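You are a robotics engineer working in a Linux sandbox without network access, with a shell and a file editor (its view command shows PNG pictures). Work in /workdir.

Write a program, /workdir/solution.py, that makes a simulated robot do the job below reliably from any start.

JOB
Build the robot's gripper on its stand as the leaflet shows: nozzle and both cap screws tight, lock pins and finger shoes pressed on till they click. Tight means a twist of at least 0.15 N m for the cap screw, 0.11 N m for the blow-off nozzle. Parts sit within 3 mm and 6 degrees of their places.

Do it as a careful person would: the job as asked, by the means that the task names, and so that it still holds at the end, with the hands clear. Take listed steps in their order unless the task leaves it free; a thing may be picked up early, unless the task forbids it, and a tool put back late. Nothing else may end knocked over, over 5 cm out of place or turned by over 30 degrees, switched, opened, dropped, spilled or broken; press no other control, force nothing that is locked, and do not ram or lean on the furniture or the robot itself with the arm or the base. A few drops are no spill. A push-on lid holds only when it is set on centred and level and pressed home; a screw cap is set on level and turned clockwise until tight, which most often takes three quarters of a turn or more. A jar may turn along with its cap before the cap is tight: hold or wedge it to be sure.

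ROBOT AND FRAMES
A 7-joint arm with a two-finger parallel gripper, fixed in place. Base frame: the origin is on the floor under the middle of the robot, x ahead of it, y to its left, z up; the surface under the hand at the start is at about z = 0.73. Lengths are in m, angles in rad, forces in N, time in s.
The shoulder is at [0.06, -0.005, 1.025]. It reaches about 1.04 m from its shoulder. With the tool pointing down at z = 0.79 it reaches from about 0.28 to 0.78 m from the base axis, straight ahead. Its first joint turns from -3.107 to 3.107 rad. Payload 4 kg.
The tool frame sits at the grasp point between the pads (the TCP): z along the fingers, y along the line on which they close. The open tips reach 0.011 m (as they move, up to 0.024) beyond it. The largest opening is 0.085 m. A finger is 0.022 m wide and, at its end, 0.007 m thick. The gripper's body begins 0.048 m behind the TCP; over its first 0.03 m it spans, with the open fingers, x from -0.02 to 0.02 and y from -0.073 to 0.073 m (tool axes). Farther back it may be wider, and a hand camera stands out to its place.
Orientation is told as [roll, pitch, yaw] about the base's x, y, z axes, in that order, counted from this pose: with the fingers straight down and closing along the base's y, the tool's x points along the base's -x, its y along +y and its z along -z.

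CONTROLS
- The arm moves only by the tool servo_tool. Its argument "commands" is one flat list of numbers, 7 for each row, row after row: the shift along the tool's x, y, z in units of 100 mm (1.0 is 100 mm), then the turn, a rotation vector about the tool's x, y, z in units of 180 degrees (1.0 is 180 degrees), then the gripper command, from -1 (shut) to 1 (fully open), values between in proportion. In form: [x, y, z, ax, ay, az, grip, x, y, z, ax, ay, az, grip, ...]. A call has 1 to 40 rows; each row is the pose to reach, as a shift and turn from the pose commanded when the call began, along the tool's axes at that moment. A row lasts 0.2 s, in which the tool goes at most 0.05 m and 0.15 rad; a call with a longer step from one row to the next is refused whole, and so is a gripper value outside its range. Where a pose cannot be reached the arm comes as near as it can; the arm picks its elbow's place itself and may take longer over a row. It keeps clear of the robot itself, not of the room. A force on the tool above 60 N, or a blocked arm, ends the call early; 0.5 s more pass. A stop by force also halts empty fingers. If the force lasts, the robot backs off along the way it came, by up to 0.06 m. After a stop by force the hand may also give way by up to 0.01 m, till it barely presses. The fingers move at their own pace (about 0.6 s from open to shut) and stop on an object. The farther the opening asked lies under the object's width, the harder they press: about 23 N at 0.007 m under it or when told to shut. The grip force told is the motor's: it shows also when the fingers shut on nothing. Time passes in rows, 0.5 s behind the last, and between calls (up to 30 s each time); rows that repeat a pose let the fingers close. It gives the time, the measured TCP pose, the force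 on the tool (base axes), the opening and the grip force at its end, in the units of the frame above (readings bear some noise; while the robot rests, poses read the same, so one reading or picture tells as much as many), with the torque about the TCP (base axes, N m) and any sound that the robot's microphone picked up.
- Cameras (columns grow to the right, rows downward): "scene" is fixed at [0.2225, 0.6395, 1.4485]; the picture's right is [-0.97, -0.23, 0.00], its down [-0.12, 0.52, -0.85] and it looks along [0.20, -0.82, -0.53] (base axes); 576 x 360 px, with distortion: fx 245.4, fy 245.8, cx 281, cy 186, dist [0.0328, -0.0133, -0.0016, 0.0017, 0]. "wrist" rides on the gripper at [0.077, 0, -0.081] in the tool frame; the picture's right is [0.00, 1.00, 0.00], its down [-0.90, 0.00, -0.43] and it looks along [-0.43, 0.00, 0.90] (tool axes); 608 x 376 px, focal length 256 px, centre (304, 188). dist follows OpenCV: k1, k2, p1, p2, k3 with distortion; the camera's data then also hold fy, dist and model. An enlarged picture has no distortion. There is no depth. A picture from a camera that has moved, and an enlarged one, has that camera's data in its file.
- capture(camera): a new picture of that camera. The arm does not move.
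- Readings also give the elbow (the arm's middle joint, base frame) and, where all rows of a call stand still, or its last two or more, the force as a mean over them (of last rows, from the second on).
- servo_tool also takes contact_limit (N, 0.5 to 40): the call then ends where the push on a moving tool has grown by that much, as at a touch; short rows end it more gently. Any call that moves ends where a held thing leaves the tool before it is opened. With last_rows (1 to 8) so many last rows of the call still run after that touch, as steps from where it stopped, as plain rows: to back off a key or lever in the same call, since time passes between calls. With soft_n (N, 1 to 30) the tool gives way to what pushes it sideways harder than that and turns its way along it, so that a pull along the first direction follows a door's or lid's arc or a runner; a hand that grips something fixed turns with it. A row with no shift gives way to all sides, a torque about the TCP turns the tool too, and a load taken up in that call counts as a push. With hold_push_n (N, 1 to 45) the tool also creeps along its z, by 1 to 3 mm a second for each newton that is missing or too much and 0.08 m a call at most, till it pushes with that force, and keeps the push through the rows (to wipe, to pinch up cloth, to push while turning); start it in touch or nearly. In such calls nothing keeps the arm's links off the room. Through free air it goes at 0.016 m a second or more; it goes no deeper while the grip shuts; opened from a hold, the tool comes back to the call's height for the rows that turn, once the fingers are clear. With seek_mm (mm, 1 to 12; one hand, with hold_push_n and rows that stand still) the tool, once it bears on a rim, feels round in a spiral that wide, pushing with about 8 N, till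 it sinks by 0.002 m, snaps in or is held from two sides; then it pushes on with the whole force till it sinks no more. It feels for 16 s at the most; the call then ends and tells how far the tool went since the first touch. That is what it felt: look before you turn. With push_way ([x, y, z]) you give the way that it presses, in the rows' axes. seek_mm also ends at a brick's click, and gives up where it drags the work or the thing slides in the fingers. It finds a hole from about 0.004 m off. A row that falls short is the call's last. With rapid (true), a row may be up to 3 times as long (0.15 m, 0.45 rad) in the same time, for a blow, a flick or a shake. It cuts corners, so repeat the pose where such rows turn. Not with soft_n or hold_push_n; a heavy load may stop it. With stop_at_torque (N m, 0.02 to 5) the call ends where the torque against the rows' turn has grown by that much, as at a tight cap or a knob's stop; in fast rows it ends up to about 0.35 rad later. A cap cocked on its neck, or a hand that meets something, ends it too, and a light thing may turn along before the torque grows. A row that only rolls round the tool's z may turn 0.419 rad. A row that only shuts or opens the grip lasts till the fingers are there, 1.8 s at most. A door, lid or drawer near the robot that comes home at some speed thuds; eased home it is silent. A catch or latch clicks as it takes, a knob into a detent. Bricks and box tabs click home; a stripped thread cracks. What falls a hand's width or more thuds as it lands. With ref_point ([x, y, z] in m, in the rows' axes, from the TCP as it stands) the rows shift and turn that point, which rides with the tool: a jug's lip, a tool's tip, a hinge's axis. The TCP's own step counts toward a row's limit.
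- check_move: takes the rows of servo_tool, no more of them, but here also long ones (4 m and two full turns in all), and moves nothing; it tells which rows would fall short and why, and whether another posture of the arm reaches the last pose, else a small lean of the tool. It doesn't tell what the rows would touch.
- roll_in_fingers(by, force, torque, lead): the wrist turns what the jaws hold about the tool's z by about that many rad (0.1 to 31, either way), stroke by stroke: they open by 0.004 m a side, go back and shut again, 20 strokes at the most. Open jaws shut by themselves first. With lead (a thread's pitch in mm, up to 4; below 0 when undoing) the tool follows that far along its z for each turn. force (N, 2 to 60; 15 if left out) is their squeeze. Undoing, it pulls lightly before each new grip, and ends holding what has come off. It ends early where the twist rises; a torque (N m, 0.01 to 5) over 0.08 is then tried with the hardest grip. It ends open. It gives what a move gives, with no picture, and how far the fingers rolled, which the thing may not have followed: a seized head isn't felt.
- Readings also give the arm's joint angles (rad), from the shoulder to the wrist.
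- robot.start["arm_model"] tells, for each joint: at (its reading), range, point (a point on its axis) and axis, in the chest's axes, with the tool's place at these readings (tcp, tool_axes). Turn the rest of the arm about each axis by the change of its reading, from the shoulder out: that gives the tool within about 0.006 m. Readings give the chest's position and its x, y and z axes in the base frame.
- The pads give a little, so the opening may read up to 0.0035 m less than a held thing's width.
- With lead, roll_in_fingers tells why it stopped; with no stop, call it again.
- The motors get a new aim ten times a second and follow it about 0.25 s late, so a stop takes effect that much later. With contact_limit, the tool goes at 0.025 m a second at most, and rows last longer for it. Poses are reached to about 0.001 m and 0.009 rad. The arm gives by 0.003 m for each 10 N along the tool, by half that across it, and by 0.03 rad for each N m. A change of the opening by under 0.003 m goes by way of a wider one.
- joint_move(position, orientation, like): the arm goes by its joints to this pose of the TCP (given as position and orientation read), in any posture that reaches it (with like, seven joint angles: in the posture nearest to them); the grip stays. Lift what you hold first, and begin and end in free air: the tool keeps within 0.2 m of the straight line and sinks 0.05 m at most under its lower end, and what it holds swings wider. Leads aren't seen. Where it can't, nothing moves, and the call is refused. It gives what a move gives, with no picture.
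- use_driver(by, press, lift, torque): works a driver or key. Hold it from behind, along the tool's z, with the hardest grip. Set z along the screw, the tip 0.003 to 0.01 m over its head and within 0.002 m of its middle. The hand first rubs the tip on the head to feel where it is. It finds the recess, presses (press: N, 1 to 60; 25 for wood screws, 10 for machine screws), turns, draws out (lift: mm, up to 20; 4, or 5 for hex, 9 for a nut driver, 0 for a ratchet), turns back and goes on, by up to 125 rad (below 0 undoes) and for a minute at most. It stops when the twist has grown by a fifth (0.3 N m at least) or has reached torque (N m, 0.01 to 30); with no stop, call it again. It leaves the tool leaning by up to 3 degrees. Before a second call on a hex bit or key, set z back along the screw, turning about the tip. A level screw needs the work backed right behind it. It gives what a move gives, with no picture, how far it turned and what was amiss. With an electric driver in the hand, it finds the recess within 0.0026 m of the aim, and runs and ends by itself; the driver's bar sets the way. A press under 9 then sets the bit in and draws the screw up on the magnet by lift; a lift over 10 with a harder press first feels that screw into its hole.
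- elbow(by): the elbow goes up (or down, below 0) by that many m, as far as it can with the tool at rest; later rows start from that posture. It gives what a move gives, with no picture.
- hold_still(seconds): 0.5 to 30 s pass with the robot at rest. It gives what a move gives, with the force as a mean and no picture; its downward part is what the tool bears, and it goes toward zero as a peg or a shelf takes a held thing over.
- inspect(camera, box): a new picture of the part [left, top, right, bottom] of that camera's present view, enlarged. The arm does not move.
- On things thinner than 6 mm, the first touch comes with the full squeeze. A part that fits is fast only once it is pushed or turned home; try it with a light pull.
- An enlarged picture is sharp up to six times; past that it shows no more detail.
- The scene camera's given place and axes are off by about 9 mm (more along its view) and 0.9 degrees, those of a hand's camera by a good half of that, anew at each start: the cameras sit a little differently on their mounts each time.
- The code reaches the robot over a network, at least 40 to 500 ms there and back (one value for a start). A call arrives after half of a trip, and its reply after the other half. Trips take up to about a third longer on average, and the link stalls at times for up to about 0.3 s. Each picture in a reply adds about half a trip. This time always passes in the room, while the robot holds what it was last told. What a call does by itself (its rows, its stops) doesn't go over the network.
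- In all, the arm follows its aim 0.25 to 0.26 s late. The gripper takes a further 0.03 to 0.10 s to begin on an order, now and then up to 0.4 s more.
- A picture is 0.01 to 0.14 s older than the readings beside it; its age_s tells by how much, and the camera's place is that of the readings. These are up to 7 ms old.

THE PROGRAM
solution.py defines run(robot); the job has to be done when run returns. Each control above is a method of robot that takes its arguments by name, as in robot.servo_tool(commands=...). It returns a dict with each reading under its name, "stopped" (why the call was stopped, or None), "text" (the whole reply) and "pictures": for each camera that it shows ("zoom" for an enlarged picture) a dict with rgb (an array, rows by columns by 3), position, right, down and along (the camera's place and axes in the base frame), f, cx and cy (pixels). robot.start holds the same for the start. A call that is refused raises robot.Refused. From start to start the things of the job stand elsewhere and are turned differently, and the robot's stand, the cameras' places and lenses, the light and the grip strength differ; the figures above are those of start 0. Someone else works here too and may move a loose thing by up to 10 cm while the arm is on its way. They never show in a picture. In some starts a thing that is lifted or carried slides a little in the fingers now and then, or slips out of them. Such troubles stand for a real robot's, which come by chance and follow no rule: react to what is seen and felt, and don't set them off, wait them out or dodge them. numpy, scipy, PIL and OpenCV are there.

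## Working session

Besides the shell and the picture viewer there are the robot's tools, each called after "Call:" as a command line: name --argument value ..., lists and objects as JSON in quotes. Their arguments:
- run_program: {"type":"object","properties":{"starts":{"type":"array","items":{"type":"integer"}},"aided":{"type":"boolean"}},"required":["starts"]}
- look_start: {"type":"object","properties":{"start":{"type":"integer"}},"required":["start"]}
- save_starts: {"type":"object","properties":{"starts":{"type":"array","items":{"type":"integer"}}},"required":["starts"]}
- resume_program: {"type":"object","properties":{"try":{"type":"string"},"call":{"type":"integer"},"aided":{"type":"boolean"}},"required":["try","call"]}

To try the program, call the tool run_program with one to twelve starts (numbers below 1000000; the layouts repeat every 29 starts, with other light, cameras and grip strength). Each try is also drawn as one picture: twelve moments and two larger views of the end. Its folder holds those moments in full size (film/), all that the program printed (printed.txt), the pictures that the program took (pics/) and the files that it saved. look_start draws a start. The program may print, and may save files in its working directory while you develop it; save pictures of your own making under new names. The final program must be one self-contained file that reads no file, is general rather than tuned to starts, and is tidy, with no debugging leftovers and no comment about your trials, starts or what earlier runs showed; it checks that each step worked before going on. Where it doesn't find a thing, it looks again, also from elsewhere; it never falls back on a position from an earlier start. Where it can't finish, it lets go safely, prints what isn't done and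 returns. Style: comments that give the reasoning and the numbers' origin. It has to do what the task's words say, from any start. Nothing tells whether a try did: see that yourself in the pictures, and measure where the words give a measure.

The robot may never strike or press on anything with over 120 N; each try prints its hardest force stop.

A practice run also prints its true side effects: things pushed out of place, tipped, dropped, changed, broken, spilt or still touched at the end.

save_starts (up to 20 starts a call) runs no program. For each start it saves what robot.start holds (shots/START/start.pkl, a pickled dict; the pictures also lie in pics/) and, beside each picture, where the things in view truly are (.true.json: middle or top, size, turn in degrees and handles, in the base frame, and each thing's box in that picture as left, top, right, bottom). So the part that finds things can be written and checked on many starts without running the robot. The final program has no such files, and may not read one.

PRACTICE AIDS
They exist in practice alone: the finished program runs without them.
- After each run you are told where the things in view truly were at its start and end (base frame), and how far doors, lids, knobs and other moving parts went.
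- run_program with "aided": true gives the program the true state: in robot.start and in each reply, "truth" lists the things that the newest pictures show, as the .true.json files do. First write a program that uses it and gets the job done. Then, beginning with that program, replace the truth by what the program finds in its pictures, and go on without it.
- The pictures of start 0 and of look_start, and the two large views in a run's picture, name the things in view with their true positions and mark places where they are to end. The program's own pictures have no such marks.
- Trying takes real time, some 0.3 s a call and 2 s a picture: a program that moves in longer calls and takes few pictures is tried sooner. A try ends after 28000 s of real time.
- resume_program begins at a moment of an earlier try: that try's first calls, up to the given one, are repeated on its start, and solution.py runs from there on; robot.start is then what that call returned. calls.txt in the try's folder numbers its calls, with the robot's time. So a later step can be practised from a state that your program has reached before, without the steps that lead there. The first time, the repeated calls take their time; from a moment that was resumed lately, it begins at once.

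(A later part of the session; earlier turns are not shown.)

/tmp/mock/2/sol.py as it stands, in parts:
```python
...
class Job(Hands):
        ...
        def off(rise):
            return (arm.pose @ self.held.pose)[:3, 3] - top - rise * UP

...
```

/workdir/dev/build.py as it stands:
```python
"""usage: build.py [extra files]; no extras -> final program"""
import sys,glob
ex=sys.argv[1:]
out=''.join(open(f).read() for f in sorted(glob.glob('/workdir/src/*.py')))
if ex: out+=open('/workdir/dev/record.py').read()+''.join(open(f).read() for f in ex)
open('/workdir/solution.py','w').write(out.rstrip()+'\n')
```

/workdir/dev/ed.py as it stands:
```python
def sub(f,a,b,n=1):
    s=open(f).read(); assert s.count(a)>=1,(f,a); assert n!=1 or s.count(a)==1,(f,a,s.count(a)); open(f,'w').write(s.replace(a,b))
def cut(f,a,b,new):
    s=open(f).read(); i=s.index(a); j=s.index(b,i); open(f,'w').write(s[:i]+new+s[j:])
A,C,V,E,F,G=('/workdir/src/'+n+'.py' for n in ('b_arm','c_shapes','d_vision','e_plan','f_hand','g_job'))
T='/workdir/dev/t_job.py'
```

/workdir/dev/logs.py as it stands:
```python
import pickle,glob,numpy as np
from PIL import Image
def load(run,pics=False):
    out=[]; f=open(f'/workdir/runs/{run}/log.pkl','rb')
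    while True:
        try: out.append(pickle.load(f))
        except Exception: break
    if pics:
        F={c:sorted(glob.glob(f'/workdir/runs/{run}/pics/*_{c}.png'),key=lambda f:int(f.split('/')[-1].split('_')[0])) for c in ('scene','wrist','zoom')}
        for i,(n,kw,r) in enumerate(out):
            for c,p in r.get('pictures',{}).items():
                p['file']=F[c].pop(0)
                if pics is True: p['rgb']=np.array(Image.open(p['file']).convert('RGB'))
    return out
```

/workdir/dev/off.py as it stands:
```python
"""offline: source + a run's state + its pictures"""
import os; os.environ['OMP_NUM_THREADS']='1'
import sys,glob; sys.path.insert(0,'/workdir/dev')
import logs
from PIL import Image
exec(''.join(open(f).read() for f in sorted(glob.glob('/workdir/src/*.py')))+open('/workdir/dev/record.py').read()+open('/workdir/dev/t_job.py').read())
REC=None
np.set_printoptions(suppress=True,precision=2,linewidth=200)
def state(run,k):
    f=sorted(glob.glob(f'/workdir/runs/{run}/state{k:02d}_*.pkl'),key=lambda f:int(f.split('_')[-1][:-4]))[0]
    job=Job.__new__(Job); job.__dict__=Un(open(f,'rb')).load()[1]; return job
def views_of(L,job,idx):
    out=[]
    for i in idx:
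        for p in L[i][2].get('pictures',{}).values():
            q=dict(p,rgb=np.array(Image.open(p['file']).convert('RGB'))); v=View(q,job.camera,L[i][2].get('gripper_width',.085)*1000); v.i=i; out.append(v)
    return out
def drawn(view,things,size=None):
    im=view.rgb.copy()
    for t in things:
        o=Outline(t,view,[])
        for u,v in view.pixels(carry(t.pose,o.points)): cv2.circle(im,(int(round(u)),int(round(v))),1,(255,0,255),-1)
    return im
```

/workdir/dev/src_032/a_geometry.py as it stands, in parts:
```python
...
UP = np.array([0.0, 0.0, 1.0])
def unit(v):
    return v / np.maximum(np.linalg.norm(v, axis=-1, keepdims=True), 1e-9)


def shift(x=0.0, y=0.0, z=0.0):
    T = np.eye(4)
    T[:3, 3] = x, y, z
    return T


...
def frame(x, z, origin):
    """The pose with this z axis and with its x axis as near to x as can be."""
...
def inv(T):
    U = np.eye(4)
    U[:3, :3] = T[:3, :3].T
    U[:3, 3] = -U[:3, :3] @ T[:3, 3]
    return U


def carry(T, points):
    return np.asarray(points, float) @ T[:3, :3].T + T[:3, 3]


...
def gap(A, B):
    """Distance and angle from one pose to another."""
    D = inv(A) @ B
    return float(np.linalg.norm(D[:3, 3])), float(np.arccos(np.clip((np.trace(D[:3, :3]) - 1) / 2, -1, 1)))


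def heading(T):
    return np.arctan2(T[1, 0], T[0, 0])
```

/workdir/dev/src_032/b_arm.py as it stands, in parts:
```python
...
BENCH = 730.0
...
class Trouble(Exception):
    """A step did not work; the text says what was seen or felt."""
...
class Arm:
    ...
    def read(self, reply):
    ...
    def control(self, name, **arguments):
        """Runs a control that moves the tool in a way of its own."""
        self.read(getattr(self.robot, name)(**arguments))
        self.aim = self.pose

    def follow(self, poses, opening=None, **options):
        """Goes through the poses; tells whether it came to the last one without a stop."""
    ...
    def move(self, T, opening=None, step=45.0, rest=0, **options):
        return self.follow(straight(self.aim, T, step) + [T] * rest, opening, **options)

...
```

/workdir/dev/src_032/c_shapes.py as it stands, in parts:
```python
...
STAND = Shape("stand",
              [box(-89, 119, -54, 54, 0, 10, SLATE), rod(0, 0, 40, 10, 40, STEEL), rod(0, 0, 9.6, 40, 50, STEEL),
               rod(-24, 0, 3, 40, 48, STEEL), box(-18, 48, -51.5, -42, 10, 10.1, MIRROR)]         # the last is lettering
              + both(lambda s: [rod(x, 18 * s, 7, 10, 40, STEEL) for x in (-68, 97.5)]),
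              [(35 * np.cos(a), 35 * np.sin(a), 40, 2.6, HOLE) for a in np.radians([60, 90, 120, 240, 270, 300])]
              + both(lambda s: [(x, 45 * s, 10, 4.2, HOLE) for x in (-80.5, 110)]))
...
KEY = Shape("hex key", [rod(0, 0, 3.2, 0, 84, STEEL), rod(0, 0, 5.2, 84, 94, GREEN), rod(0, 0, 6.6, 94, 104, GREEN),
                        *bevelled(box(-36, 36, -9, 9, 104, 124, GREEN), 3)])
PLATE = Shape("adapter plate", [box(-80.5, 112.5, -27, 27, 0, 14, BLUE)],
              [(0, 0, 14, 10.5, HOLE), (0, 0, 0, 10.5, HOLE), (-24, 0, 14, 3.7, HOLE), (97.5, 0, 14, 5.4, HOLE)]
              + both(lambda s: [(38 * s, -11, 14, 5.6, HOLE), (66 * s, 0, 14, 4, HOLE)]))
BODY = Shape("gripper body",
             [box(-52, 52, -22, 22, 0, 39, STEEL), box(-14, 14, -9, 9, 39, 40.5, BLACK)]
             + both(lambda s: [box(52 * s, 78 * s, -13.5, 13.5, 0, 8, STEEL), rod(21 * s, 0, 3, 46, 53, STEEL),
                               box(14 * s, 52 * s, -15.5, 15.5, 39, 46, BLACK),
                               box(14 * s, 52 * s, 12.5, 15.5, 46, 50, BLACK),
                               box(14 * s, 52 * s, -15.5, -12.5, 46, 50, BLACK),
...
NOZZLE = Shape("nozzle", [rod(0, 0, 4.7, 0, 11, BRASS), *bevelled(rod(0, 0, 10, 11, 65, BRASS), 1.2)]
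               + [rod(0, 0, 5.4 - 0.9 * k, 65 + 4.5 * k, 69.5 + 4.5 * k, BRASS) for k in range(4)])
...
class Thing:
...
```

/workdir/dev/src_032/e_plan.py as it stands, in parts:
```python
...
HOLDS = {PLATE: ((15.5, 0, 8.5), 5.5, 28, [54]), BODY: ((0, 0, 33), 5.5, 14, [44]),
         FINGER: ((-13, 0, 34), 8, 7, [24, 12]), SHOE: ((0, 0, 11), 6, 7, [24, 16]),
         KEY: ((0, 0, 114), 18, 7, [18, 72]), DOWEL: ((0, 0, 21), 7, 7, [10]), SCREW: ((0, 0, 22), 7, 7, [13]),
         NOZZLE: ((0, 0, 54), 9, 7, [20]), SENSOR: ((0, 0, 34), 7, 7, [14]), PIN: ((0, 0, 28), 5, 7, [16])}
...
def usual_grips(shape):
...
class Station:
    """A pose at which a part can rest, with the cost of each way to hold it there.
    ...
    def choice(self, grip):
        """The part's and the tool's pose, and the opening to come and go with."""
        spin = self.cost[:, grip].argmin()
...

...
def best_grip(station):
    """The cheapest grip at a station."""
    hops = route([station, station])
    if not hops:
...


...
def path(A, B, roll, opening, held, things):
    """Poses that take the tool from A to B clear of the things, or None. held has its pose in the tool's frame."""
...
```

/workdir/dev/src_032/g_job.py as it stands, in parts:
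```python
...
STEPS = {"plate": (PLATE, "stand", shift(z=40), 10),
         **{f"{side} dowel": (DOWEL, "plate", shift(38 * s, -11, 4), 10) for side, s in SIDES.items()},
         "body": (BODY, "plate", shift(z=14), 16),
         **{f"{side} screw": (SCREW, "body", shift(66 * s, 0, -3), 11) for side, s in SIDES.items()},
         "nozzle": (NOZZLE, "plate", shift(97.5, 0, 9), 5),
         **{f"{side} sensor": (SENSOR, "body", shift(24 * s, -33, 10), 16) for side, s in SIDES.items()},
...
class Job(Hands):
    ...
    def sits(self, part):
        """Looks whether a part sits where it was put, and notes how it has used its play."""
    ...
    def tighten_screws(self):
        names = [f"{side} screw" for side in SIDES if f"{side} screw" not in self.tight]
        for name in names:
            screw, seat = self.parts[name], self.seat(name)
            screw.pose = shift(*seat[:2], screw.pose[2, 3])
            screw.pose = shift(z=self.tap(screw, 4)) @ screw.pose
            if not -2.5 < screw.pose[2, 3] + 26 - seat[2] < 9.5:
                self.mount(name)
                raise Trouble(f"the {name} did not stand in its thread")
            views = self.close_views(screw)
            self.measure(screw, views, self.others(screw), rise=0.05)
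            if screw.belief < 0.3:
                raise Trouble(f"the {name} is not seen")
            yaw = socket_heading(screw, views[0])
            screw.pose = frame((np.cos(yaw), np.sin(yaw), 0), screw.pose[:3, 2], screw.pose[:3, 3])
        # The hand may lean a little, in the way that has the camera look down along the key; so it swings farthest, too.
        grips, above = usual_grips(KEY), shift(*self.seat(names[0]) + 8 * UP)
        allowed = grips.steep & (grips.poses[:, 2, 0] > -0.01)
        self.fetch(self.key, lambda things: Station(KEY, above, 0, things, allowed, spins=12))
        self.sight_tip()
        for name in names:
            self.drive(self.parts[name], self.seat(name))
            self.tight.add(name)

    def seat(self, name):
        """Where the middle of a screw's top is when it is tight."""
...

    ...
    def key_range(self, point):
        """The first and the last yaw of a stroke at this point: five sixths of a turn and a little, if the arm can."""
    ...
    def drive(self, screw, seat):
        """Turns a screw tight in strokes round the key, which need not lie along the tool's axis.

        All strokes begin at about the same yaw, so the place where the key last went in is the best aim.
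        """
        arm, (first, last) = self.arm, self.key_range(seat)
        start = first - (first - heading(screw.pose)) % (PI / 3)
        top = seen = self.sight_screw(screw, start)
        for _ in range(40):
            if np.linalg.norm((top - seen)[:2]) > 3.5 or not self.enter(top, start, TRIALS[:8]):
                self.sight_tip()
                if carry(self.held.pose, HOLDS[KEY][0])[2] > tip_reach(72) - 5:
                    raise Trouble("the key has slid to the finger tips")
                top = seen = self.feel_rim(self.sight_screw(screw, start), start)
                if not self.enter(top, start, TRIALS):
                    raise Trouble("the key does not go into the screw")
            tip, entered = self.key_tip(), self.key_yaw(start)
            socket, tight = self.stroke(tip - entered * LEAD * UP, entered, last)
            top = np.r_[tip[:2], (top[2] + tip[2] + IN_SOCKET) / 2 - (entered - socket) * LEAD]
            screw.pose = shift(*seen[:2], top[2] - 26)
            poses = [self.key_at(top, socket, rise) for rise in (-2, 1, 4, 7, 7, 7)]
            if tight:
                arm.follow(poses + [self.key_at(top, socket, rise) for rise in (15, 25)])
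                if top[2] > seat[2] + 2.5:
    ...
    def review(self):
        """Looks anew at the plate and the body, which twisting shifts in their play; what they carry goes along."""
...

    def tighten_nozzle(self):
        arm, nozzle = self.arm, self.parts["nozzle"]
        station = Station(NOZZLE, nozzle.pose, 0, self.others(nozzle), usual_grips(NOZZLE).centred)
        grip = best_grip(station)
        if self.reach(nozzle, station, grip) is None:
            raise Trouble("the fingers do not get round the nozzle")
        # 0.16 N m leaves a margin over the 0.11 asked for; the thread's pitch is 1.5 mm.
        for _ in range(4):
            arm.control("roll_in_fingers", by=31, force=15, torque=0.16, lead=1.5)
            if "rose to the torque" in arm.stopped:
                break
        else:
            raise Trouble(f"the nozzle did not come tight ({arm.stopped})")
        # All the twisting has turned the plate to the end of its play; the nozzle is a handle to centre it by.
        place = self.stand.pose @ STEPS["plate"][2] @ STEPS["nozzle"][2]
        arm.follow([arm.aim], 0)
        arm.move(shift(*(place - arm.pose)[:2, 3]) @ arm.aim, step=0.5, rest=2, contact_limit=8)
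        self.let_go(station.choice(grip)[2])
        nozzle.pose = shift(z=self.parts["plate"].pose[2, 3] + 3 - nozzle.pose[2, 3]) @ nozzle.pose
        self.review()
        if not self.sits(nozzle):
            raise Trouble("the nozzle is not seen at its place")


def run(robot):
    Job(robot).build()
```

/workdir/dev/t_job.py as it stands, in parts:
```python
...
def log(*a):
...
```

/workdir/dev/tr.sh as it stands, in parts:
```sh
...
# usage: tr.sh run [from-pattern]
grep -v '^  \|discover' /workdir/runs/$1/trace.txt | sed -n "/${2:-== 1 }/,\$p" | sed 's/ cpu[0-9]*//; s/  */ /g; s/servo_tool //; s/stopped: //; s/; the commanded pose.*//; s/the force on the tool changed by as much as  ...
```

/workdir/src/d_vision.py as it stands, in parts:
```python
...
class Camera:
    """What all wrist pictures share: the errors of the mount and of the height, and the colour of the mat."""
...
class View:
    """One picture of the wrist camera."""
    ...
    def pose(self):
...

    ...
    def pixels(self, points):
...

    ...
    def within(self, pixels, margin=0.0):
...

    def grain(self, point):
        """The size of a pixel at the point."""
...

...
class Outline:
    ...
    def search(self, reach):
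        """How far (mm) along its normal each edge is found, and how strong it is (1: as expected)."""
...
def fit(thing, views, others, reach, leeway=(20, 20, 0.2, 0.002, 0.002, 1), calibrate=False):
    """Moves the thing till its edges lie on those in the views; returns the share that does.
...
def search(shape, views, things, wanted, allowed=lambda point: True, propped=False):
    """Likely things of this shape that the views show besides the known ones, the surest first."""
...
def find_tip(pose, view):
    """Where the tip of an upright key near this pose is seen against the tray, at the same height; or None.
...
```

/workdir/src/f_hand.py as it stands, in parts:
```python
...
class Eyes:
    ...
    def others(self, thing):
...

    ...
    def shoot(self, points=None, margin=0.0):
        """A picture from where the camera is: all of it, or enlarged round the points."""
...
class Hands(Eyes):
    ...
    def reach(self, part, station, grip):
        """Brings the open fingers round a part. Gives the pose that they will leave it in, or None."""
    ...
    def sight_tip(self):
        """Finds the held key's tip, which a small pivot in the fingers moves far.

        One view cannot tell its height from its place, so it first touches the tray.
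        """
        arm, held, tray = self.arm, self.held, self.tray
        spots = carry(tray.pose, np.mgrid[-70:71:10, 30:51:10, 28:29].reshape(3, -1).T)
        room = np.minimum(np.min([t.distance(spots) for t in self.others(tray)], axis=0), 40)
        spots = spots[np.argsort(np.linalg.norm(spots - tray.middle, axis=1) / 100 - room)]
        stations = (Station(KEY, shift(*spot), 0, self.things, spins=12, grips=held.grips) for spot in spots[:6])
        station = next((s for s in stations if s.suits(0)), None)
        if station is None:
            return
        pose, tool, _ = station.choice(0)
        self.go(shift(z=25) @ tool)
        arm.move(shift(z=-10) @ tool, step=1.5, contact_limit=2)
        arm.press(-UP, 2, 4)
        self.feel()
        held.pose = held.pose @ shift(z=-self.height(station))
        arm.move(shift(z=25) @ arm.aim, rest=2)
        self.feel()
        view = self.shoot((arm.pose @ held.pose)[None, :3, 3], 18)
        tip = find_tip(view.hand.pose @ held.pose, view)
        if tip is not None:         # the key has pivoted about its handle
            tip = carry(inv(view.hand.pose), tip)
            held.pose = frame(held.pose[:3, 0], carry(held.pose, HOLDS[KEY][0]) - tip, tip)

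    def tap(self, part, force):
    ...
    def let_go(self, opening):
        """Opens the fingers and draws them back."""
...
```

Call:
run_program --starts '[231,227]' --aided true

```text
start 231: the program ran to its end; ended at 1521 s after 727 calls; force stops 0; side effects: none; picture: runs/033_start231/film.png
truly, at the start (base frame, m): adapter plate middle [0.535, -0.312, 0.737], turned -98.0 degrees; gripper body middle [0.833, -0.067, 0.756], turned -88.0 degrees; steel dowel middle [0.646, 0.342, 0.743], turned -109.0 degrees; jaw sensor middle [0.562, -0.12, 0.751], turned -105.0 degrees; gripper finger middle [0.656, -0.231, 0.758], turned 17.0 degrees; jaw sensor middle [0.603, 0.061, 0.751], turned -103.0 degrees; gripper finger middle [0.737, -0.269, 0.758], turned 81.0 degrees; cap screw middle [0.683, -0.102, 0.753], turned 157.0 degrees; lock pin middle [0.785, 0.084, 0.756], turned 115.0 degrees; finger shoe middle [0.744, 0.228, 0.767], turned -121.0 degrees; cap screw middle [0.698, -0.185, 0.735], turned 46.0 degrees; lock pin middle [0.724, 0.286, 0.756], turned -80.0 degrees; finger shoe middle [0.679, 0.133, 0.767], turned -154.0 degrees; blow-off nozzle middle [0.753, 0.119, 0.788], turned -90.0 degrees
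truly, at the end (base frame, m): adapter plate middle [0.714, -0.072, 0.777], turned -92.0 degrees; gripper body middle [0.703, -0.055, 0.81], turned -92.0 degrees; jaw sensor middle [0.562, -0.12, 0.751], turned -105.0 degrees; gripper finger middle [0.656, -0.231, 0.758], turned 17.0 degrees; jaw sensor middle [0.603, 0.061, 0.751], turned -103.0 degrees; gripper finger middle [0.737, -0.269, 0.758], turned 81.0 degrees; cap screw middle [0.717, 0.011, 0.787], turned 8.0 degrees; lock pin middle [0.785, 0.084, 0.756], turned 115.0 degrees; finger shoe middle [0.744, 0.228, 0.767], turned -121.0 degrees; cap screw middle [0.713, -0.121, 0.787], turned -85.0 degrees; lock pin middle [0.724, 0.286, 0.756], turned -80.0 degrees; finger shoe middle [0.679, 0.133, 0.767], turned -154.0 degrees; blow-off nozzle middle [0.753, 0.119, 0.788], turned -90.0 degrees; leaflet middle [0.988, -0.053, 0.863], turned -89.0 degrees; t-handle hex key middle [0.846, -0.284, 0.796], turned -90.0 degrees
Trouble with tightening the screws: the key has slid to the finger tips.
727 calls, cpu 72

start 227: the program ran to its end; ended at 1879 s after 944 calls; force stops 0; side effects: none; picture: runs/033_start227/film.png
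truly, at the start (base frame, m): adapter plate middle [0.505, -0.268, 0.737], turned -174.0 degrees; gripper body middle [0.607, -0.119, 0.756], turned -63.0 degrees; steel dowel middle [0.595, 0.156, 0.743], turned -26.0 degrees; jaw sensor middle [0.789, -0.032, 0.751], turned -8.0 degrees; gripper finger middle [0.855, -0.365, 0.758], turned 167.0 degrees; steel dowel middle [0.711, 0.117, 0.743], turned 14.0 degrees; jaw sensor middle [0.73, -0.131, 0.751], turned -134.0 degrees; gripper finger middle [0.838, -0.419, 0.758], turned -50.0 degrees; cap screw middle [0.784, 0.106, 0.743], turned -9.0 degrees; lock pin middle [0.605, 0.081, 0.747], turned 140.0 degrees; finger shoe middle [0.715, 0.254, 0.767], turned -46.0 degrees; cap screw middle [0.555, 0.203, 0.743], turned 122.0 degrees; lock pin middle [0.561, 0.376, 0.747], turned -60.0 degrees; finger shoe middle [0.669, 0.208, 0.767], turned -96.0 degrees; blow-off nozzle middle [0.753, 0.169, 0.788], turned -90.0 degrees
truly, at the end (base frame, m): adapter plate middle [0.715, -0.022, 0.777], turned -91.0 degrees; gripper body middle [0.704, -0.005, 0.81], turned -91.0 degrees; jaw sensor middle [0.789, -0.032, 0.751], turned -8.0 degrees; gripper finger middle [0.855, -0.365, 0.758], turned 167.0 degrees; jaw sensor middle [0.705, 0.169, 0.763], turned -61.0 degrees; gripper finger middle [0.838, -0.419, 0.758], turned -50.0 degrees; lock pin middle [0.605, 0.081, 0.747], turned 140.0 degrees; finger shoe middle [0.715, 0.254, 0.767], turned -46.0 degrees; cap screw middle [0.716, 0.061, 0.787], turned 136.0 degrees; lock pin middle [0.561, 0.376, 0.747], turned -60.0 degrees; finger shoe middle [0.74, 0.197, 0.767], turned -85.0 degrees; blow-off nozzle middle [0.753, 0.169, 0.788], turned -90.0 degrees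; t-handle hex key middle [0.846, -0.235, 0.796], turned -90.0 degrees; leaflet middle [1.0, 0.044, 0.863], turned -102.0 degrees
Trouble with mounting the left screw: the cap screw has left the fingers.
Trouble with tightening the screws: the key does not go into the screw.
944 calls, cpu 47
```

```bash
cd /workdir && python3 dev/build.py && python3 dev/e7.py 033_start231 033_start227
```

```text
--- 033_start231

 [391] plan 30/30 w72 at[  0. -18.]
 [404] tip [ 0.2 0. -0. ] 0.1deg err [-0.7 -0. -0.4] dyaw 0.2 tilt 0/0 range 212.6
 [406] screw [ 0.1 -0.1] err [-0.4 0.6 0. ] tilt 0/0 NOT1(-65.3,0.3,z80)
 [414] tip [ 1.4 -0.2 4.5] 1.7deg err [-0.1 0.6 -0.3] dyaw 0.3 tilt 2/3
 [416] screw [0.1 0.3] err [-0.3 0.9 0. ] tilt 0/0 2(-66.0,0.5|-1.3,5.8) 1(-66.5,0.9) 1(-66.7,0.8) 6(-66.1,0.6|-2.3,1.1) 1(-67.1,0.5) 1(-65.9,0.3) NOT8(-65.8,1.0,z74)
 [497] tip [0.2 0.5 3.5] 1.0deg err [-0. 1. 0.1] dyaw -0.2 tilt 1/2
 [501] screw [0.1 0. ] err [-0.2 0.9 -0.6] tilt 0/0 2(-65.9,0.6|-0.6,4.4) 1(-65.5,0.4) 1(-65.6,0.3) 7(-64.8,0.0|-3.0,0.1) 1(-65.6,0.2) 1(-66.1,0.5) 1(-66.3,0.5) DRIVEN range 206.8
 [561] screw [ 0.1 -0. ] err [0.2 0.8 0.1] tilt 0/0 NOT2(66.1,-0.2,z83)
 [569] tip [ 6.7 -0.1 14.2] 6.3deg err [ 1.8 1. -0.2] dyaw -0.1 tilt 6/8
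  the key has slid to the finger tips
 [575] tip [ 0.1 0.1 -0.2] 0.0deg err [ 1.1 0.7 -0.3] dyaw -0.2 tilt 0/2
 [594] plan 0/0 w72 at[  0. -18.]
 [607] tip [ 3.1 -0.2 2.9] 1.6deg err [-0.5 0.3 -0.4] dyaw -0.4 tilt 2/2 range 308.3
 [609] screw [ 0.2 -0.1] err [0. 0.7 0.1] tilt 0/0 1(66.6,-0.7) 1(66.6,-1.3) 1(66.6,-1.6) 1(66.4,-1.5) NOT1(67.4,-2.8,z79)
 [641] tip [-1.7 0.3 5.4] 0.9deg err [-0.2 0.4 0.7] dyaw 0.0 tilt 1/1
 [643] screw [-1.4 0.3] err [-0.4 1. -0.3] tilt 0/0 2(66.3,-1.8|0.0,4.1) 1(66.5,-1.8) 3(66.7,-1.7|1.2,-0.9) 1(65.7,-1.9) DRIVEN
--- 033_start227

 [346] plan 30/30 w72 at[  0. -18.]
 [361] tip [-0.9 -0.4 -0.2] 0.5deg err [ 1.4 0.8 -0.5] dyaw 0.1 tilt 0/0 range 208.0
 [363] screw [-0. 0.2] err [ 1.1 0.7 -0. ] tilt 0/0 1(-66.2,-0.7) 1(-64.9,0.6) 2(-66.1,1.3|1.4,-0.2) 1(-66.6,1.3) 1(-65.5,1.2) 1(-67.6,1.3) NOT8(-68.3,1.2,z75)
 [427] tip [1. 0.4 2.1] 1.0deg err [ 1.5 0.6 -0.4] dyaw -0.2 tilt 1/2
 [429] screw [1.7 0.2] err [ 0.8 0.9 -0. ] tilt 0/0 2(-66.3,1.0|0.4,4.6) 2(-65.9,-0.1|1.6,0.9) 4(-66.8,-0.2|2.2,0.0) NOT8(-64.2,-1.4,z72)
 [489] tip [-2.4 -0.2 -0.4] 1.1deg err [ 2.6 0.9 -0.2] dyaw 0.1 tilt 1/1
 [491] screw [-1.2 -0.4] err [ 0.6 0.6 -0.5] tilt 0/0 4(-66.1,-0.2|3.2,3.8) 8(-65.0,0.3|-1.3,-1.0) 1(-66.2,0.1) 1(-66.3,-0.1) DRIVEN range 205.7
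 [545] screw [-2.4 -0.2] err [0.5 0.4 0. ] tilt 0/0 1(65.4,-1.2) 4(65.4,-2.3|1.2,1.5) NOT2(66.7,-3.1,z79)
 [599] tip [-1.4 -0. 2.3] 0.0deg err [-1.7 0.8 0.1] dyaw 0.2 tilt 0/10
 [601] screw [1. 0.6] err [ 0.5 1. -0.9] tilt 0/0 NOT16(66.7,1.1,z100)
  the key does not go into the screw
 [670] tip [10.2 0.2 6.4] 6.0deg err [4.3 0.1 0.1] dyaw 0.1 tilt 6/9
 [690] plan 30/30 w72 at[  0. -18.]
 [705] tip [ 3. -1.9 1.3] 1.9deg err [ 0.7 1. -0.3] dyaw -0.0 tilt 2/2 range 210.3
 [707] screw [-0.3 0.1] err [ 0.2 0.7 -0.8] tilt 0/0 1(65.9,-0.5) 1(65.8,-0.1) 1(65.8,-0.8) NOT8(67.2,-1.0,z75)
 [754] tip [-1.7 0.6 -0.5] 0.9deg err [0.8 0.6 0.3] dyaw -0.3 tilt 1/1
 [756] screw [-0.2 -0.1] err [ 1. 0.5 -0.5] tilt 0/0 8(70.1,-3.2|-2.5,5.5)
 [787] tip [-8. -0.1 -0.9] 3.7deg err [ 1.3 0.9 -0.3] dyaw -0.1 tilt 4/3
 [791] screw [-1. 0.2] err [1. 0.7 2.7] tilt 0/0 7(64.3,-1.3|0.8,7.1) 3(65.8,-3.3|0.2,-1.7) 4(63.8,-1.8|2.4,-0.6) NOT4(62.5,-3.9,z65)
 [868] tip [6.3 1. 7.7] 4.8deg err [2. 1.1 0.4] dyaw -0.3 tilt 5/6
 [870] screw [-0.4 -0. ] err [ 0.6 0.7 -0.1] tilt 0/0 2(65.9,-2.6|-1.8,6.4) 1(65.2,0.5) NOT1(65.3,1.7,z74)
 [896] tip [2.4 0.4 4.3] 2.1deg err [2.6 1.2 0.2] dyaw -0.1 tilt 2/4
 [898] screw [ 2.4 -0.1] err [ 1. 0.6 -0.6] tilt 0/0 3(65.9,0.1|1.2,4.9) 1(65.0,0.2) DRIVEN
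```

```bash
cd /workdir && python3 - <<'E'
exec(open('/workdir/dev/ed.py').read())
sub(F,"""        view = self.shoot((arm.pose @ held.pose)[None, :3, 3], 18)
        tip = find_tip(view.hand.pose @ held.pose, view)
        if tip is not None:         # the key has pivoted about its handle
            tip = carry(inv(view.hand.pose), tip)
            held.pose = frame(held.pose[:3, 0], carry(held.pose, HOLDS[KEY][0]) - tip, tip)
""","""        # The key pivots about the line on which the fingers close, and so its tip may be out of the first picture.
        for aside in np.outer((0, 22, -22), unit(np.cross(arm.pose[:3, 1], UP))):
            view = self.shoot((arm.pose @ held.pose)[None, :3, 3] + aside, 18)
            tip = find_tip(shift(*aside) @ view.hand.pose @ held.pose, view)
            if tip is not None:
                tip = carry(inv(view.hand.pose), tip)
                held.pose = frame(held.pose[:3, 0], carry(held.pose, HOLDS[KEY][0]) - tip, tip)
                return
""")
sub(G,"""            screw.pose = shift(*seat[:2], screw.pose[2, 3])
""","""            screw.pose = shift(*seat + (7 - 26) * UP)       # as high as it can stand; a touch tells the rest
""")
sub(G,"""        arm, (first, last) = self.arm, self.key_range(seat)
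""","""        arm, gripped, (first, last) = self.arm, self.held.pose, self.key_range(seat)
""")
sub(G,"""                    raise Trouble("the key has slid to the finger tips")
""","""                    raise Trouble("the key has slid to the finger tips")
                if gap(self.held.pose, gripped)[1] > 0.12:      # the strokes may now be out of reach
                    raise Trouble("the key has turned in the fingers")
""")
E
(timeout 500 python3 dev/mock.py 24 > /tmp/mock.txt 2>&1 &) 
awk -F'[][ ]' '$2>=545 && $2<=602 || $2>=754 && $2<=800' runs/033_start227/trace.txt | grep -v "   \. " | cut -c1-120 | sed 's/ cpu[0-9]*//' | head -90; grep " rim " runs/033_start2*/trace.txt | cut -d: -f2- | tr '\n' ';'
```

```text
[545 1057s]  screw [-2.4 -0.2] err [0.5 0.4 0. ] tilt 0/0
[547 1063s]   poke [65.4 -1.2 73. ]
[547 1063s]  entered [ 0.1  0.7 -4. ] F [-1.  -0.5 -0.2] top 77.0
[548 1070s]   stroke 0.1 25 yaw 157.0 tq [0.08, -0.1, 0.01] F [ 0.7 -0.6  1. ]
[552 1081s]   poke [66.6 -0.8 78.9]
[555 1085s]   poke [65.3 -0.9 78.9]
[558 1089s]   poke [65.2  0.7 78.7]
[567 1106s]   poke [65.4 -2.3 72.9]
[567 1106s]  entered [-1.  -0.  -3.5] F [-0.6 -0.3 -0.1] top 76.4
[568 1111s]   stroke 0.1 23 yaw 157.3 tq [0.0, 0.04, -0.04] F [ 0.3  0.  -0.5]
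[590 1155s]   poke [66.7 -3.1 78.9]
[593 1159s]   poke [66.2 -1.2 78.9]
[594 1160s]  NOT in [ 0.9 -1.3  9.6] F [-0.7 -0.7  0. ] top 76.1
[597 1172s]  press 2 None z 30.7 F [0.6 0.5 1.8]
[599 1173s]  tip [-1.4 -0.   2.3] 0.0deg err [-1.7  0.8  0.1] dyaw 0.2 tilt 0/10
[601 1179s]  screw [1.  0.6] err [ 0.5  1.  -0.9] tilt 0/0
[602 1181s]   poke [66.7  1.1 99.5]
[754 1474s]  tip [-1.7  0.6 -0.5] 0.9deg err [0.8 0.6 0.3] dyaw -0.3 tilt 1/1
[756 1479s]  screw [-0.2 -0.1] err [ 1.   0.5 -0.5] tilt 0/0
[758 1482s]   poke [67.6  2.3 78.2]
[759 1483s]  rim 77.1 was 74.5
[761 1487s]   poke [67.5 -1.6 78.1]
[764 1491s]   poke [67.6 -2.8 78.1]
[767 1495s]   poke [66.8 -1.5 78.1]
[770 1499s]   poke [65.8 -2.  78.1]
[773 1503s]   poke [65.8 -3.  78.2]
[776 1507s]   poke [67.9 -3.8 78.1]
[779 1512s]   poke [70.1 -3.2 73.4]
[779 1512s]  entered [-2.3 -4.2 -3.7] F [-0.3 -0.2  0.3] top 77.1
[780 1518s]   stroke 0.1 24 yaw 155.7 tq [0.19, 0.07, 0.02] F [-0.4  2.2  1.5]
[785 1535s]  press 2 None z 31.2 F [0.1 0.2 2.6]
[787 1536s]  tip [-8.  -0.1 -0.9] 3.7deg err [ 1.3  0.9 -0.3] dyaw -0.1 tilt 4/3
[791 1544s]  screw [-1.   0.2] err [1.  0.7 2.7] tilt 0/0
[793 1549s]   poke [65.1  5.8 74.4]
[794 1550s]  rim 73.3 was 76.7
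[796 1553s]   poke [63.8  0.8 74.3]
[799 1558s]   poke [64.3  0.2 74.1]
[432 823s cpu39]  rim 73.0 was 74.0;[494 945s cpu40]  rim 71.0 was 71.5;[604 1183s cpu41]  rim 98.4 was 76.1;[759 1483s cpu44]  rim 77.1 was 74.5;[794 1550s cpu45]  rim 73.3 was 76.7;[873 1713s cpu45]  rim 71.3 was 71.9;[901 1787s cpu46]  rim 70.1 was 70.4;[419 783s cpu68]  rim 76.4 was 77.0;[504 970s cpu68]  rim 72.8 was 73.4;[646 1324s cpu71]  rim 72.4 was 72.7;
```

```bash
cd /workdir && cat > dev/r2.py <<'E'
exec(open('/workdir/dev/off.py').read())
import json
def pic(f):
    d=json.load(open(f[:-4]+'.json')); d['rgb']=np.array(Image.open(f).convert('RGB')); return d
run=sys.argv[1]; sx,sy=float(sys.argv[2]),float(sys.argv[3])
fs=sorted([f for f in glob.glob(f'/workdir/runs/{run}/pics/*.png') if '/000_' not in f],key=lambda f:int(os.path.basename(f).split('_')[0]))
cam=Camera(pic(fs[0])['rgb'])
k=next(i for i,f in enumerate(fs) if 'zoom' in f)
v0=View(pic(fs[k-1]),cam,85); st=search(STAND,[v0],[],1)[0]
close=[View(pic(f),cam,85) for f in fs[k:k+6]]; views=[View(pic(f),cam,85) for f in fs[k+6:k+27]]
lee=(20,20,5,.002,.002,1)
fit(st,close,[],14,lee,calibrate=True)
print([fit(st,close+views,[],r,lee,calibrate=True) for r in (5,2)])
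print('stand',st.pose[:3,3],np.degrees(heading(st.pose)))
rise=BENCH-st.pose[2,3]; cam.rise+=rise; st.pose=frame(st.pose[:3,0],UP,st.pose[:3,3]+rise*UP)
P=st.pose@shift(z=40); body=Thing(BODY,P@shift(z=14))
for f in fs[k+27:]:
    v=View(pic(f),cam,85); pl=Thing(PLATE,P)
    if v.within(v.pixels(carry(P,PLATE.corners))).all() and v.grain(pl.middle)<0.6:
        a=fit(pl,[v],[st,body],4,(20,20,.05,.002,.002,1))
        if a>.4: D=inv(st.pose)@pl.pose; print(os.path.basename(f),round(a,2),D[:2,3],round(np.degrees(heading(D)),2),'nozzle',carry(D,(97.5,0,0))[:2]-(97.5,0))
E
timeout 200 python3 dev/r2.py 032_start209 615 45
```

```text
[0.7811722748093926, 0.7806492398548861]
stand [613.99  45.03 730.07] -90.01633880071624
258_zoom.png 0.86 [0.21 0.51] 0.3 nozzle [0.21 1.02]
260_zoom.png 0.76 [-0.3   0.13] 0.37 nozzle [-0.31  0.76]
293_zoom.png 0.85 [-0.37  0.37] 0.28 nozzle [-0.37  0.84]
295_zoom.png 0.73 [-0.39  0.28] 0.36 nozzle [-0.4  0.9]
378_zoom.png 0.85 [-0.32  0.26] 1.51 nozzle [-0.35  2.84]
380_zoom.png 0.82 [0.25 0.07] 1.48 nozzle [0.22 2.59]
445_zoom.png 0.84 [0.14 0.19] 1.6 nozzle [0.11 2.91]
653_zoom.png 0.84 [0.33 0.26] 1.57 nozzle [0.29 2.93]
992_zoom.png 0.89 [ 0.34 -0.41] -1.74 nozzle [ 0.29 -3.38]
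994_zoom.png 0.87 [ 0.16 -0.56] -1.53 nozzle [ 0.12 -3.16]
998_zoom.png 0.85 [ 0.35 -0.47] -1.57 nozzle [ 0.31 -3.14]
1041_zoom.png 0.71 [ 0.23 -0.31] -1.1 nozzle [ 0.21 -2.17]
1043_zoom.png 0.69 [ 0.29 -0.41] -1.02 nozzle [ 0.28 -2.14]
1047_zoom.png 0.72 [ 0.34 -0.27] -0.9 nozzle [ 0.33 -1.81]
```

```bash
cd /workdir && for s in 203 205 211 213 216 218 220 223 227; do echo "-- $s"; timeout 100 python3 dev/r2.py 032_start$s 0 0 2>&1 | (grep stand; true) ; done > /dev/null; cat > dev/r3.py <<'E'
import sys,glob,pickle,numpy as np
np.set_printoptions(suppress=True,precision=1)
for d in sorted(glob.glob('/workdir/runs/030_*')):
    L=[];f=open(d+'/log.pkl','rb')
    try:
        while 1: L.append(pickle.load(f))
    except Exception: pass
    ks=[i for i,l in enumerate(L) if l[0]=='roll_in_fingers']
    if not ks: continue
    k=ks[-1]; a,b=L[k+1][2],L[k+2][2]; c=np.reshape(L[k+2][1]['commands'],(-1,7))
    print(d[-8:],'cmd',np.linalg.norm(c[-1,:2])*100//.1/10,'moved',(np.array(b['position'])-a['position'])[:2]*1000,'F',a['contact_force'],b['contact_force'],(b['stopped'] or '')[:30])
E
python3 dev/r3.py; for s in 203 205 211 213 216 218 220 223 227; do echo -n "$s "; timeout 100 python3 dev/r2.py 032_start$s 0 0 2>&1 | tail -2 | cut -d' ' -f2- | tr '\n' ';'; echo; done; cat /tmp/mock.txt
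```

```text
_start29 cmd 2.9 moved [ 1.  -0.5] F [0.2, -0.1, -0.1] [-2.7, 0.7, 0.7] 
_start30 cmd 3.4 moved [ 2.1 -0.1] F [0.7, 0.2, -0.6] [-2.6, 0.2, 0.0] 
_start31 cmd 2.8 moved [1.1 0. ] F [-0.1, 0.6, 0.4] [-2.3, -3.5, 1.2] 
_start35 cmd 1.6 moved [0.4 0. ] F [0.0, -0.4, -0.9] [-2.6, -1.7, 0.5] 
_start36 cmd 3.3 moved [ 2.  -0.3] F [-0.5, -0.1, 1.1] [-3.3, 0.3, 0.3] 
_start38 cmd 3.1 moved [1.6 0.1] F [-0.2, -0.5, 1.2] [-2.7, -0.5, -0.2] 
_start42 cmd 2.0 moved [-1.6  1.1] F [-0.1, 0.5, -0.3] [1.2, -2.4, 0.6] 
_start45 cmd 2.5 moved [1.5 0.1] F [1.2, 0.3, 0.5] [-3.0, -0.4, 1.5] 
_start49 cmd 0.6 moved [ 0.3 -0.2] F [0.0, 1.2, 0.9] [-2.6, 0.7, 1.0] 
_start55 cmd 3.5 moved [0.8 0. ] F [-0.5, -0.4, -0.1] [-2.1, -1.8, 0.0] 
_start73 cmd 2.2 moved [ 1.  -0.5] F [-0.4, 0.1, 0.0] [-2.9, 0.6, 0.8] 
_start79 cmd 2.0 moved [ 1.  -0.2] F [0.3, -0.1, 0.0] [-3.0, -0.4, 1.1] 
203 0.79 [ 0.69 -0.11] -0.73 nozzle [ 0.68 -1.34];0.73 [ 0.54 -0.01] -0.64 nozzle [ 0.53 -1.11];
205 0.73 [0.59 0.25] -0.66 nozzle [ 0.59 -0.87];0.73 [ 0.25 -0.02] -0.52 nozzle [ 0.24 -0.91];
211 0.73 [-0.13 -0.18] -0.07 nozzle [-0.13 -0.29];0.66 [-0.03 -0.28] -0.04 nozzle [-0.03 -0.34];
213 0.66 [ 0.57 -0.33] -0.68 nozzle [ 0.57 -1.48];0.7 [ 0.37 -0.05] -0.72 nozzle [ 0.36 -1.27];
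216 0.72 [0.16 0.15] 0.0 nozzle [0.16 0.15];0.64 [ 0.3  -0.19] 0.01 nozzle [ 0.3  -0.18];
218 0.63 [ 0.88 -0.6 ] 0.32 nozzle [ 0.87 -0.05];0.7 [0.32 0.05] 0.26 nozzle [0.32 0.5 ];
220 0.75 [ 0.82 -0.36] -0.7 nozzle [ 0.81 -1.56];0.66 [ 0.13 -0.15] -0.54 nozzle [ 0.12 -1.07];
223 0.67 [ 0.34 -0.2 ] -0.57 nozzle [ 0.33 -1.18];0.65 [ 0.36 -0.18] -0.57 nozzle [ 0.36 -1.15];
227 0.78 [0.66 0.36] -0.18 nozzle [0.66 0.05];0.73 [0.36 0.1 ] -0.07 nozzle [ 0.36 -0.01];
637 calls, cpu 76
```

```bash
cd /workdir && python3 - <<'E'
exec(open('/workdir/dev/ed.py').read())
s=open(G).read()
a=s.index("    def tighten_nozzle(self):"); b=s.index("def run(robot):")
s=s[:a]+'''    def reach_nozzle(self):
        """Brings the open fingers round the mounted nozzle, along its axis; gives their opening."""
        nozzle = self.parts["nozzle"]
        station = Station(NOZZLE, nozzle.pose, 0, self.others(nozzle), usual_grips(NOZZLE).centred)
        grip = best_grip(station)
        if self.reach(nozzle, station, grip) is None:
            raise Trouble("the fingers do not get round the nozzle")
        return station.choice(grip)[2]

    def tighten_nozzle(self):
        arm, nozzle, opening = self.arm, self.parts["nozzle"], self.reach_nozzle()
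        # 0.16 N m leaves a margin over the 0.11 asked for; the thread's pitch is 1.5 mm.
        for _ in range(4):
            arm.control("roll_in_fingers", by=31, force=15, torque=0.16, lead=1.5)
            if "rose to the torque" in arm.stopped:
                break
        else:
            raise Trouble(f"the nozzle did not come tight ({arm.stopped})")
        nozzle.pose = shift(z=self.parts["plate"].pose[2, 3] + 3 - nozzle.pose[2, 3]) @ nozzle.pose
        # All the twisting has turned the plate to the end of its play; the nozzle is a handle to centre it by.
        place = self.stand.pose @ STEPS["plate"][2] @ STEPS["nozzle"][2]
        offset = (place - arm.pose)[:2, 3]
        for tries_left in (2, 1, 0):
            offset += offset / max(np.linalg.norm(offset), 1)       # the arm gives by 1 mm before the plate follows
            arm.follow([arm.aim], 0)
            arm.move(shift(*offset) @ arm.aim, step=0.5, rest=2, contact_limit=8)
            self.let_go(opening)
            self.review()
            offset = (place - nozzle.pose)[:2, 3]
            if np.linalg.norm(offset) < 1.5 or not tries_left:      # half of what the job allows
                break
            opening = self.reach_nozzle()
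        if not self.sits(nozzle):
            raise Trouble("the nozzle is not seen at its place")


'''+s[b:]
open(G,'w').write(s)
E
sed -n 1,200p dev/mock.py | grep -n "exec\|src" | head; 
# exercise the repeat branch once, in a copy
sed "s#exec(''.join(open(f).read() for f in sorted(glob.glob('/workdir/src/\*.py')))#exec(''.join(open(f).read().replace('np.linalg.norm(offset) < 1.5 or','') for f in sorted(glob.glob('/workdir/src/*.py')))#" dev/mock.py > dev/mock2.py; diff dev/mock.py dev/mock2.py | wc -l
(timeout 500 python3 dev/mock2.py 8 > /tmp/mock2.txt 2>&1 &) ; timeout 500 python3 dev/mock.py 4; sleep 15; cat /tmp/mock2.txt
```

```text
5:src=''.join(open(f).read() for f in sorted(glob.glob('/workdir/src/*.py')))+open('/workdir/dev/record.py').read()+open('/workdir/dev/t_job.py').read()+"".join(open("/workdir/dev/"+a).read() for a in sys.argv[2:] if "=" not in a)
6:start=int(sys.argv[1]); d=f'/tmp/mock/{start}'; os.makedirs(d,exist_ok=True); os.chdir(d); open('sol.py','w').write(src)
8:exec(compile(src,d+'/sol.py','exec'),globals())
0
Trouble with finding the things: the hex key is not to be seen.
Trouble with finding the things: the hex key is not to be seen.
Trouble with finding the things: the hex key is not to be seen.
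Trouble with finding the things: the hex key is not to be seen.
Trouble with finding the things: the hex key is not to be seen.
Trouble with finding the things: the hex key is not to be seen.
Trouble with finding the things: the hex key is not to be seen.
d
    self.free_hand()
    ~~~~~~~~~~~~~~^^
  File "/tmp/mock/4/sol.py", line 2214, in g
    if before: before(*a, **k)
               ~~~~~~^^^^^^^^^
  File "/tmp/mock/4/sol.py", line 2240, in trouble
    if OPT['n'] >= OPT.get('troubles', 7): raise RuntimeError('too many troubles')
                                           ^^^^^^^^^^^^^^^^^^^^^^^^^^^^^^^^^^^^^^^
RuntimeError: too many troubles

685 calls, cpu 63
```

```bash
cd /workdir && pkill -f mock2.py; grep -c "hex key" shots/4/pics/*.true.json shots/3/pics/*.true.json; sed "5s#open(f).read() for f#open(f).read().replace('np.linalg.norm(offset) < 1.5 or','') for f#" dev/mock.py > dev/mock2.py; diff dev/mock.py dev/mock2.py | wc -l
timeout 500 python3 dev/mock2.py 2 > /tmp/mock2.txt 2>&1 & timeout 500 python3 dev/mock.py 3; wait; cat /tmp/mock2.txt; grep -A25 "== 11" /tmp/mock/2/trace.txt | grep "review\|==\|sits blow"; python3 dev/build.py; grep -c Recorder solution.py; awk 'length>125' solution.py | wc -l
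```

```text
shots/4/pics/000_scene.true.json:0
shots/4/pics/000_wrist.true.json:0
shots/3/pics/000_scene.true.json:1
shots/3/pics/000_wrist.true.json:1
4
547 calls, cpu 70
Trouble with mounting the right dowel: the dowel is not to be seen.
Trouble with mounting the right dowel: the dowel is not to be seen.
Trouble with mounting the right dowel: the dowel is not to be seen.
Trouble with mounting the right dowel: the dowel is not to be seen.
Trouble with mounting the right dowel: the dowel is not to be seen.
Trouble with mounting the right dowel: the dowel is not to be seen.
Trouble with mounting the right dowel: the dowel is not to be seen.
d
    self.free_hand()
    ~~~~~~~~~~~~~~^^
  File "/tmp/mock/2/sol.py", line 2214, in g
    if before: before(*a, **k)
               ~~~~~~^^^^^^^^^
  File "/tmp/mock/2/sol.py", line 2240, in trouble
    if OPT['n'] >= OPT.get('troubles', 7): raise RuntimeError('too many troubles')
                                           ^^^^^^^^^^^^^^^^^^^^^^^^^^^^^^^^^^^^^^^
RuntimeError: too many troubles

473 calls, cpu 42
0
0
```

```bash
cd /workdir && for f in shots/2/pics/*.true.json; do grep -o "steel dowel" $f | wc -l; done; grep -n "true.json\|truth" dev/mock.py | head -5; timeout 500 python3 dev/mock2.py 3; grep -A40 "== 11" /tmp/mock/3/trace.txt | grep "review\|==\|sits blow"
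```

```text
1
1
Trouble with tightening the nozzle: the nozzle is not seen at its place.
Trouble with tightening the nozzle: the nozzle is not seen at its place.
Trouble with tightening the nozzle: the nozzle is not seen at its place.
Trouble with tightening the nozzle: the nozzle is not seen at its place.
Trouble with tightening the nozzle: the nozzle is not seen at its place.
Trouble with tightening the nozzle: the nozzle is not seen at its place.
Trouble with tightening the nozzle: the nozzle is not seen at its place.
d
    self.free_hand()
    ~~~~~~~~~~~~~~^^
  File "/tmp/mock/3/sol.py", line 2214, in g
    if before: before(*a, **k)
               ~~~~~~^^^^^^^^^
  File "/tmp/mock/3/sol.py", line 2240, in trouble
    if OPT['n'] >= OPT.get('troubles', 7): raise RuntimeError('too many troubles')
                                           ^^^^^^^^^^^^^^^^^^^^^^^^^^^^^^^^^^^^^^^
RuntimeError: too many troubles

792 calls, cpu 123
[360 735s cpu44] == 11 tightening the nozzle
[378 756s cpu47]  review (array([0., 0.]), np.float64(0.0))
[395 777s cpu50]  review (array([0., 0.]), np.float64(0.0))
[412 798s cpu53]  review (array([0., 0.]), np.float64(0.0))
[422 810s cpu55] == 11 tightening the nozzle
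[440 831s cpu58]  review (array([0., 0.]), np.float64(0.0))
[457 852s cpu61]  review (array([0., 0.]), np.float64(0.0))
[474 874s cpu64]  review (array([0., 0.]), np.float64(0.0))
[484 886s cpu67] == 11 tightening the nozzle
[502 907s cpu69]  review (array([0., 0.]), np.float64(0.0))
[519 928s cpu72]  review (array([0., 0.]), np.float64(0.0))
[536 949s cpu75]  review (array([0., 0.]), np.float64(0.0))
[546 961s cpu78] == 11 tightening the nozzle
[564 982s cpu81]  review (array([0., 0.]), np.float64(0.0))
[581 1003s cpu84]  review (array([0., 0.]), np.float64(0.0))
[598 1024s cpu87]  review (array([0., 0.]), np.float64(0.0))
[608 1036s cpu90] == 11 tightening the nozzle
[626 1057s cpu92]  review (array([0., 0.]), np.float64(0.0))
[643 1079s cpu95]  review (array([0., 0.]), np.float64(0.0))
[660 1100s cpu98]  review (array([0., 0.]), np.float64(0.0))
[670 1112s cpu101] == 11 tightening the nozzle
[688 1133s cpu104]  review (array([0., 0.]), np.float64(0.0))
[705 1154s cpu107]  review (array([0., 0.]), np.float64(0.0))
[722 1175s cpu110]  review (array([0., 0.]), np.float64(0.0))
[732 1187s cpu112] == 11 tightening the nozzle
[750 1208s cpu115]  review (array([0., 0.]), np.float64(0.0))
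[767 1229s cpu118]  review (array([0., 0.]), np.float64(0.0))
[784 1251s cpu121]  review (array([0., 0.]), np.float64(0.0))
    log('==', k, what); action()
```

```bash
cd /workdir && grep -A60 "== 11" /tmp/mock/3/trace.txt | grep "blow" | head -4; grep -n -i "nozzle\|def \|held" dev/mock.py | cut -c1-220 | head -30
```

```text
17:    def __init__(s):
18:        s.T=shift(506,-197,1046); s.T[:3,:3]=FINGERS_DOWN; s.w=85.; s.held=None; s.t=0; s.start=s.reply(); s.start['pictures']={'wrist':s.pic(256.5,304,188,608,376)}
19:    def reply(s,stopped=None,text=''):
21:    def pic(s,f,cx,cy,w,h):
26:    def capture(s,camera): return {'pictures':{'wrist':s.pic(256.5,304,188,608,376)},'text':''}
27:    def inspect(s,camera,box):
29:    def joint_move(s,position,orientation,like):
31:    def use_driver(s,**k):
32:        t=min((t for t in TH if t.shape is SCREW),key=lambda t:np.linalg.norm(t.middle-s.held.pose[:3,3])); t.pose[2,3]=774; return s.reply('the twist has grown')
33:    def roll_in_fingers(s,**k): [t for t in TH if t.shape is NOZZLE][0].pose[2,3]=773; return s.reply('the twist at the wrist rose to the torque asked for')
34:    def hold_still(s,**k): return s.reply()
35:    def servo_tool(s,commands,**o):
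39:            if s.held and s.held.shape is KEY:
48:            if not s.held and s.w<1 and 'contact_limit' in o and T[2,3]<s.T[2,3]:
52:            if s.held: s.held.pose=T@s.rel
53:            if s.held and w>s.w:
54:                t=s.held; s.held=None; t.pose=shift(z=3)@t.pose; p=carry(inv(TH[1].pose),t.pose[:3,3])
56:            if not s.held and w<s.w:
59:                    if len(q) and w<np.ptp(q[:,1]): s.held,s.rel,s.w=t,inv(T)@t.pose,np.ptp(q[:,1])-1
60:            if not s.held: s.w=w
61:            worst=min(worst,clearance(Thing(hand_shape(round(s.w),round(s.w)),T),[t for t in TH if t is not s.held],2))
```

```bash
cd /workdir && python3 dev/build.py && cp solution.py dev/final_034.py && rm -rf dev/src_034 && cp -r src dev/src_034 && python3 -c "import solution; print(solution.run)" && grep -c "Recorder\|truth" solution.py
```

```text
<function run at 0x7f0f04b85120>
0
```

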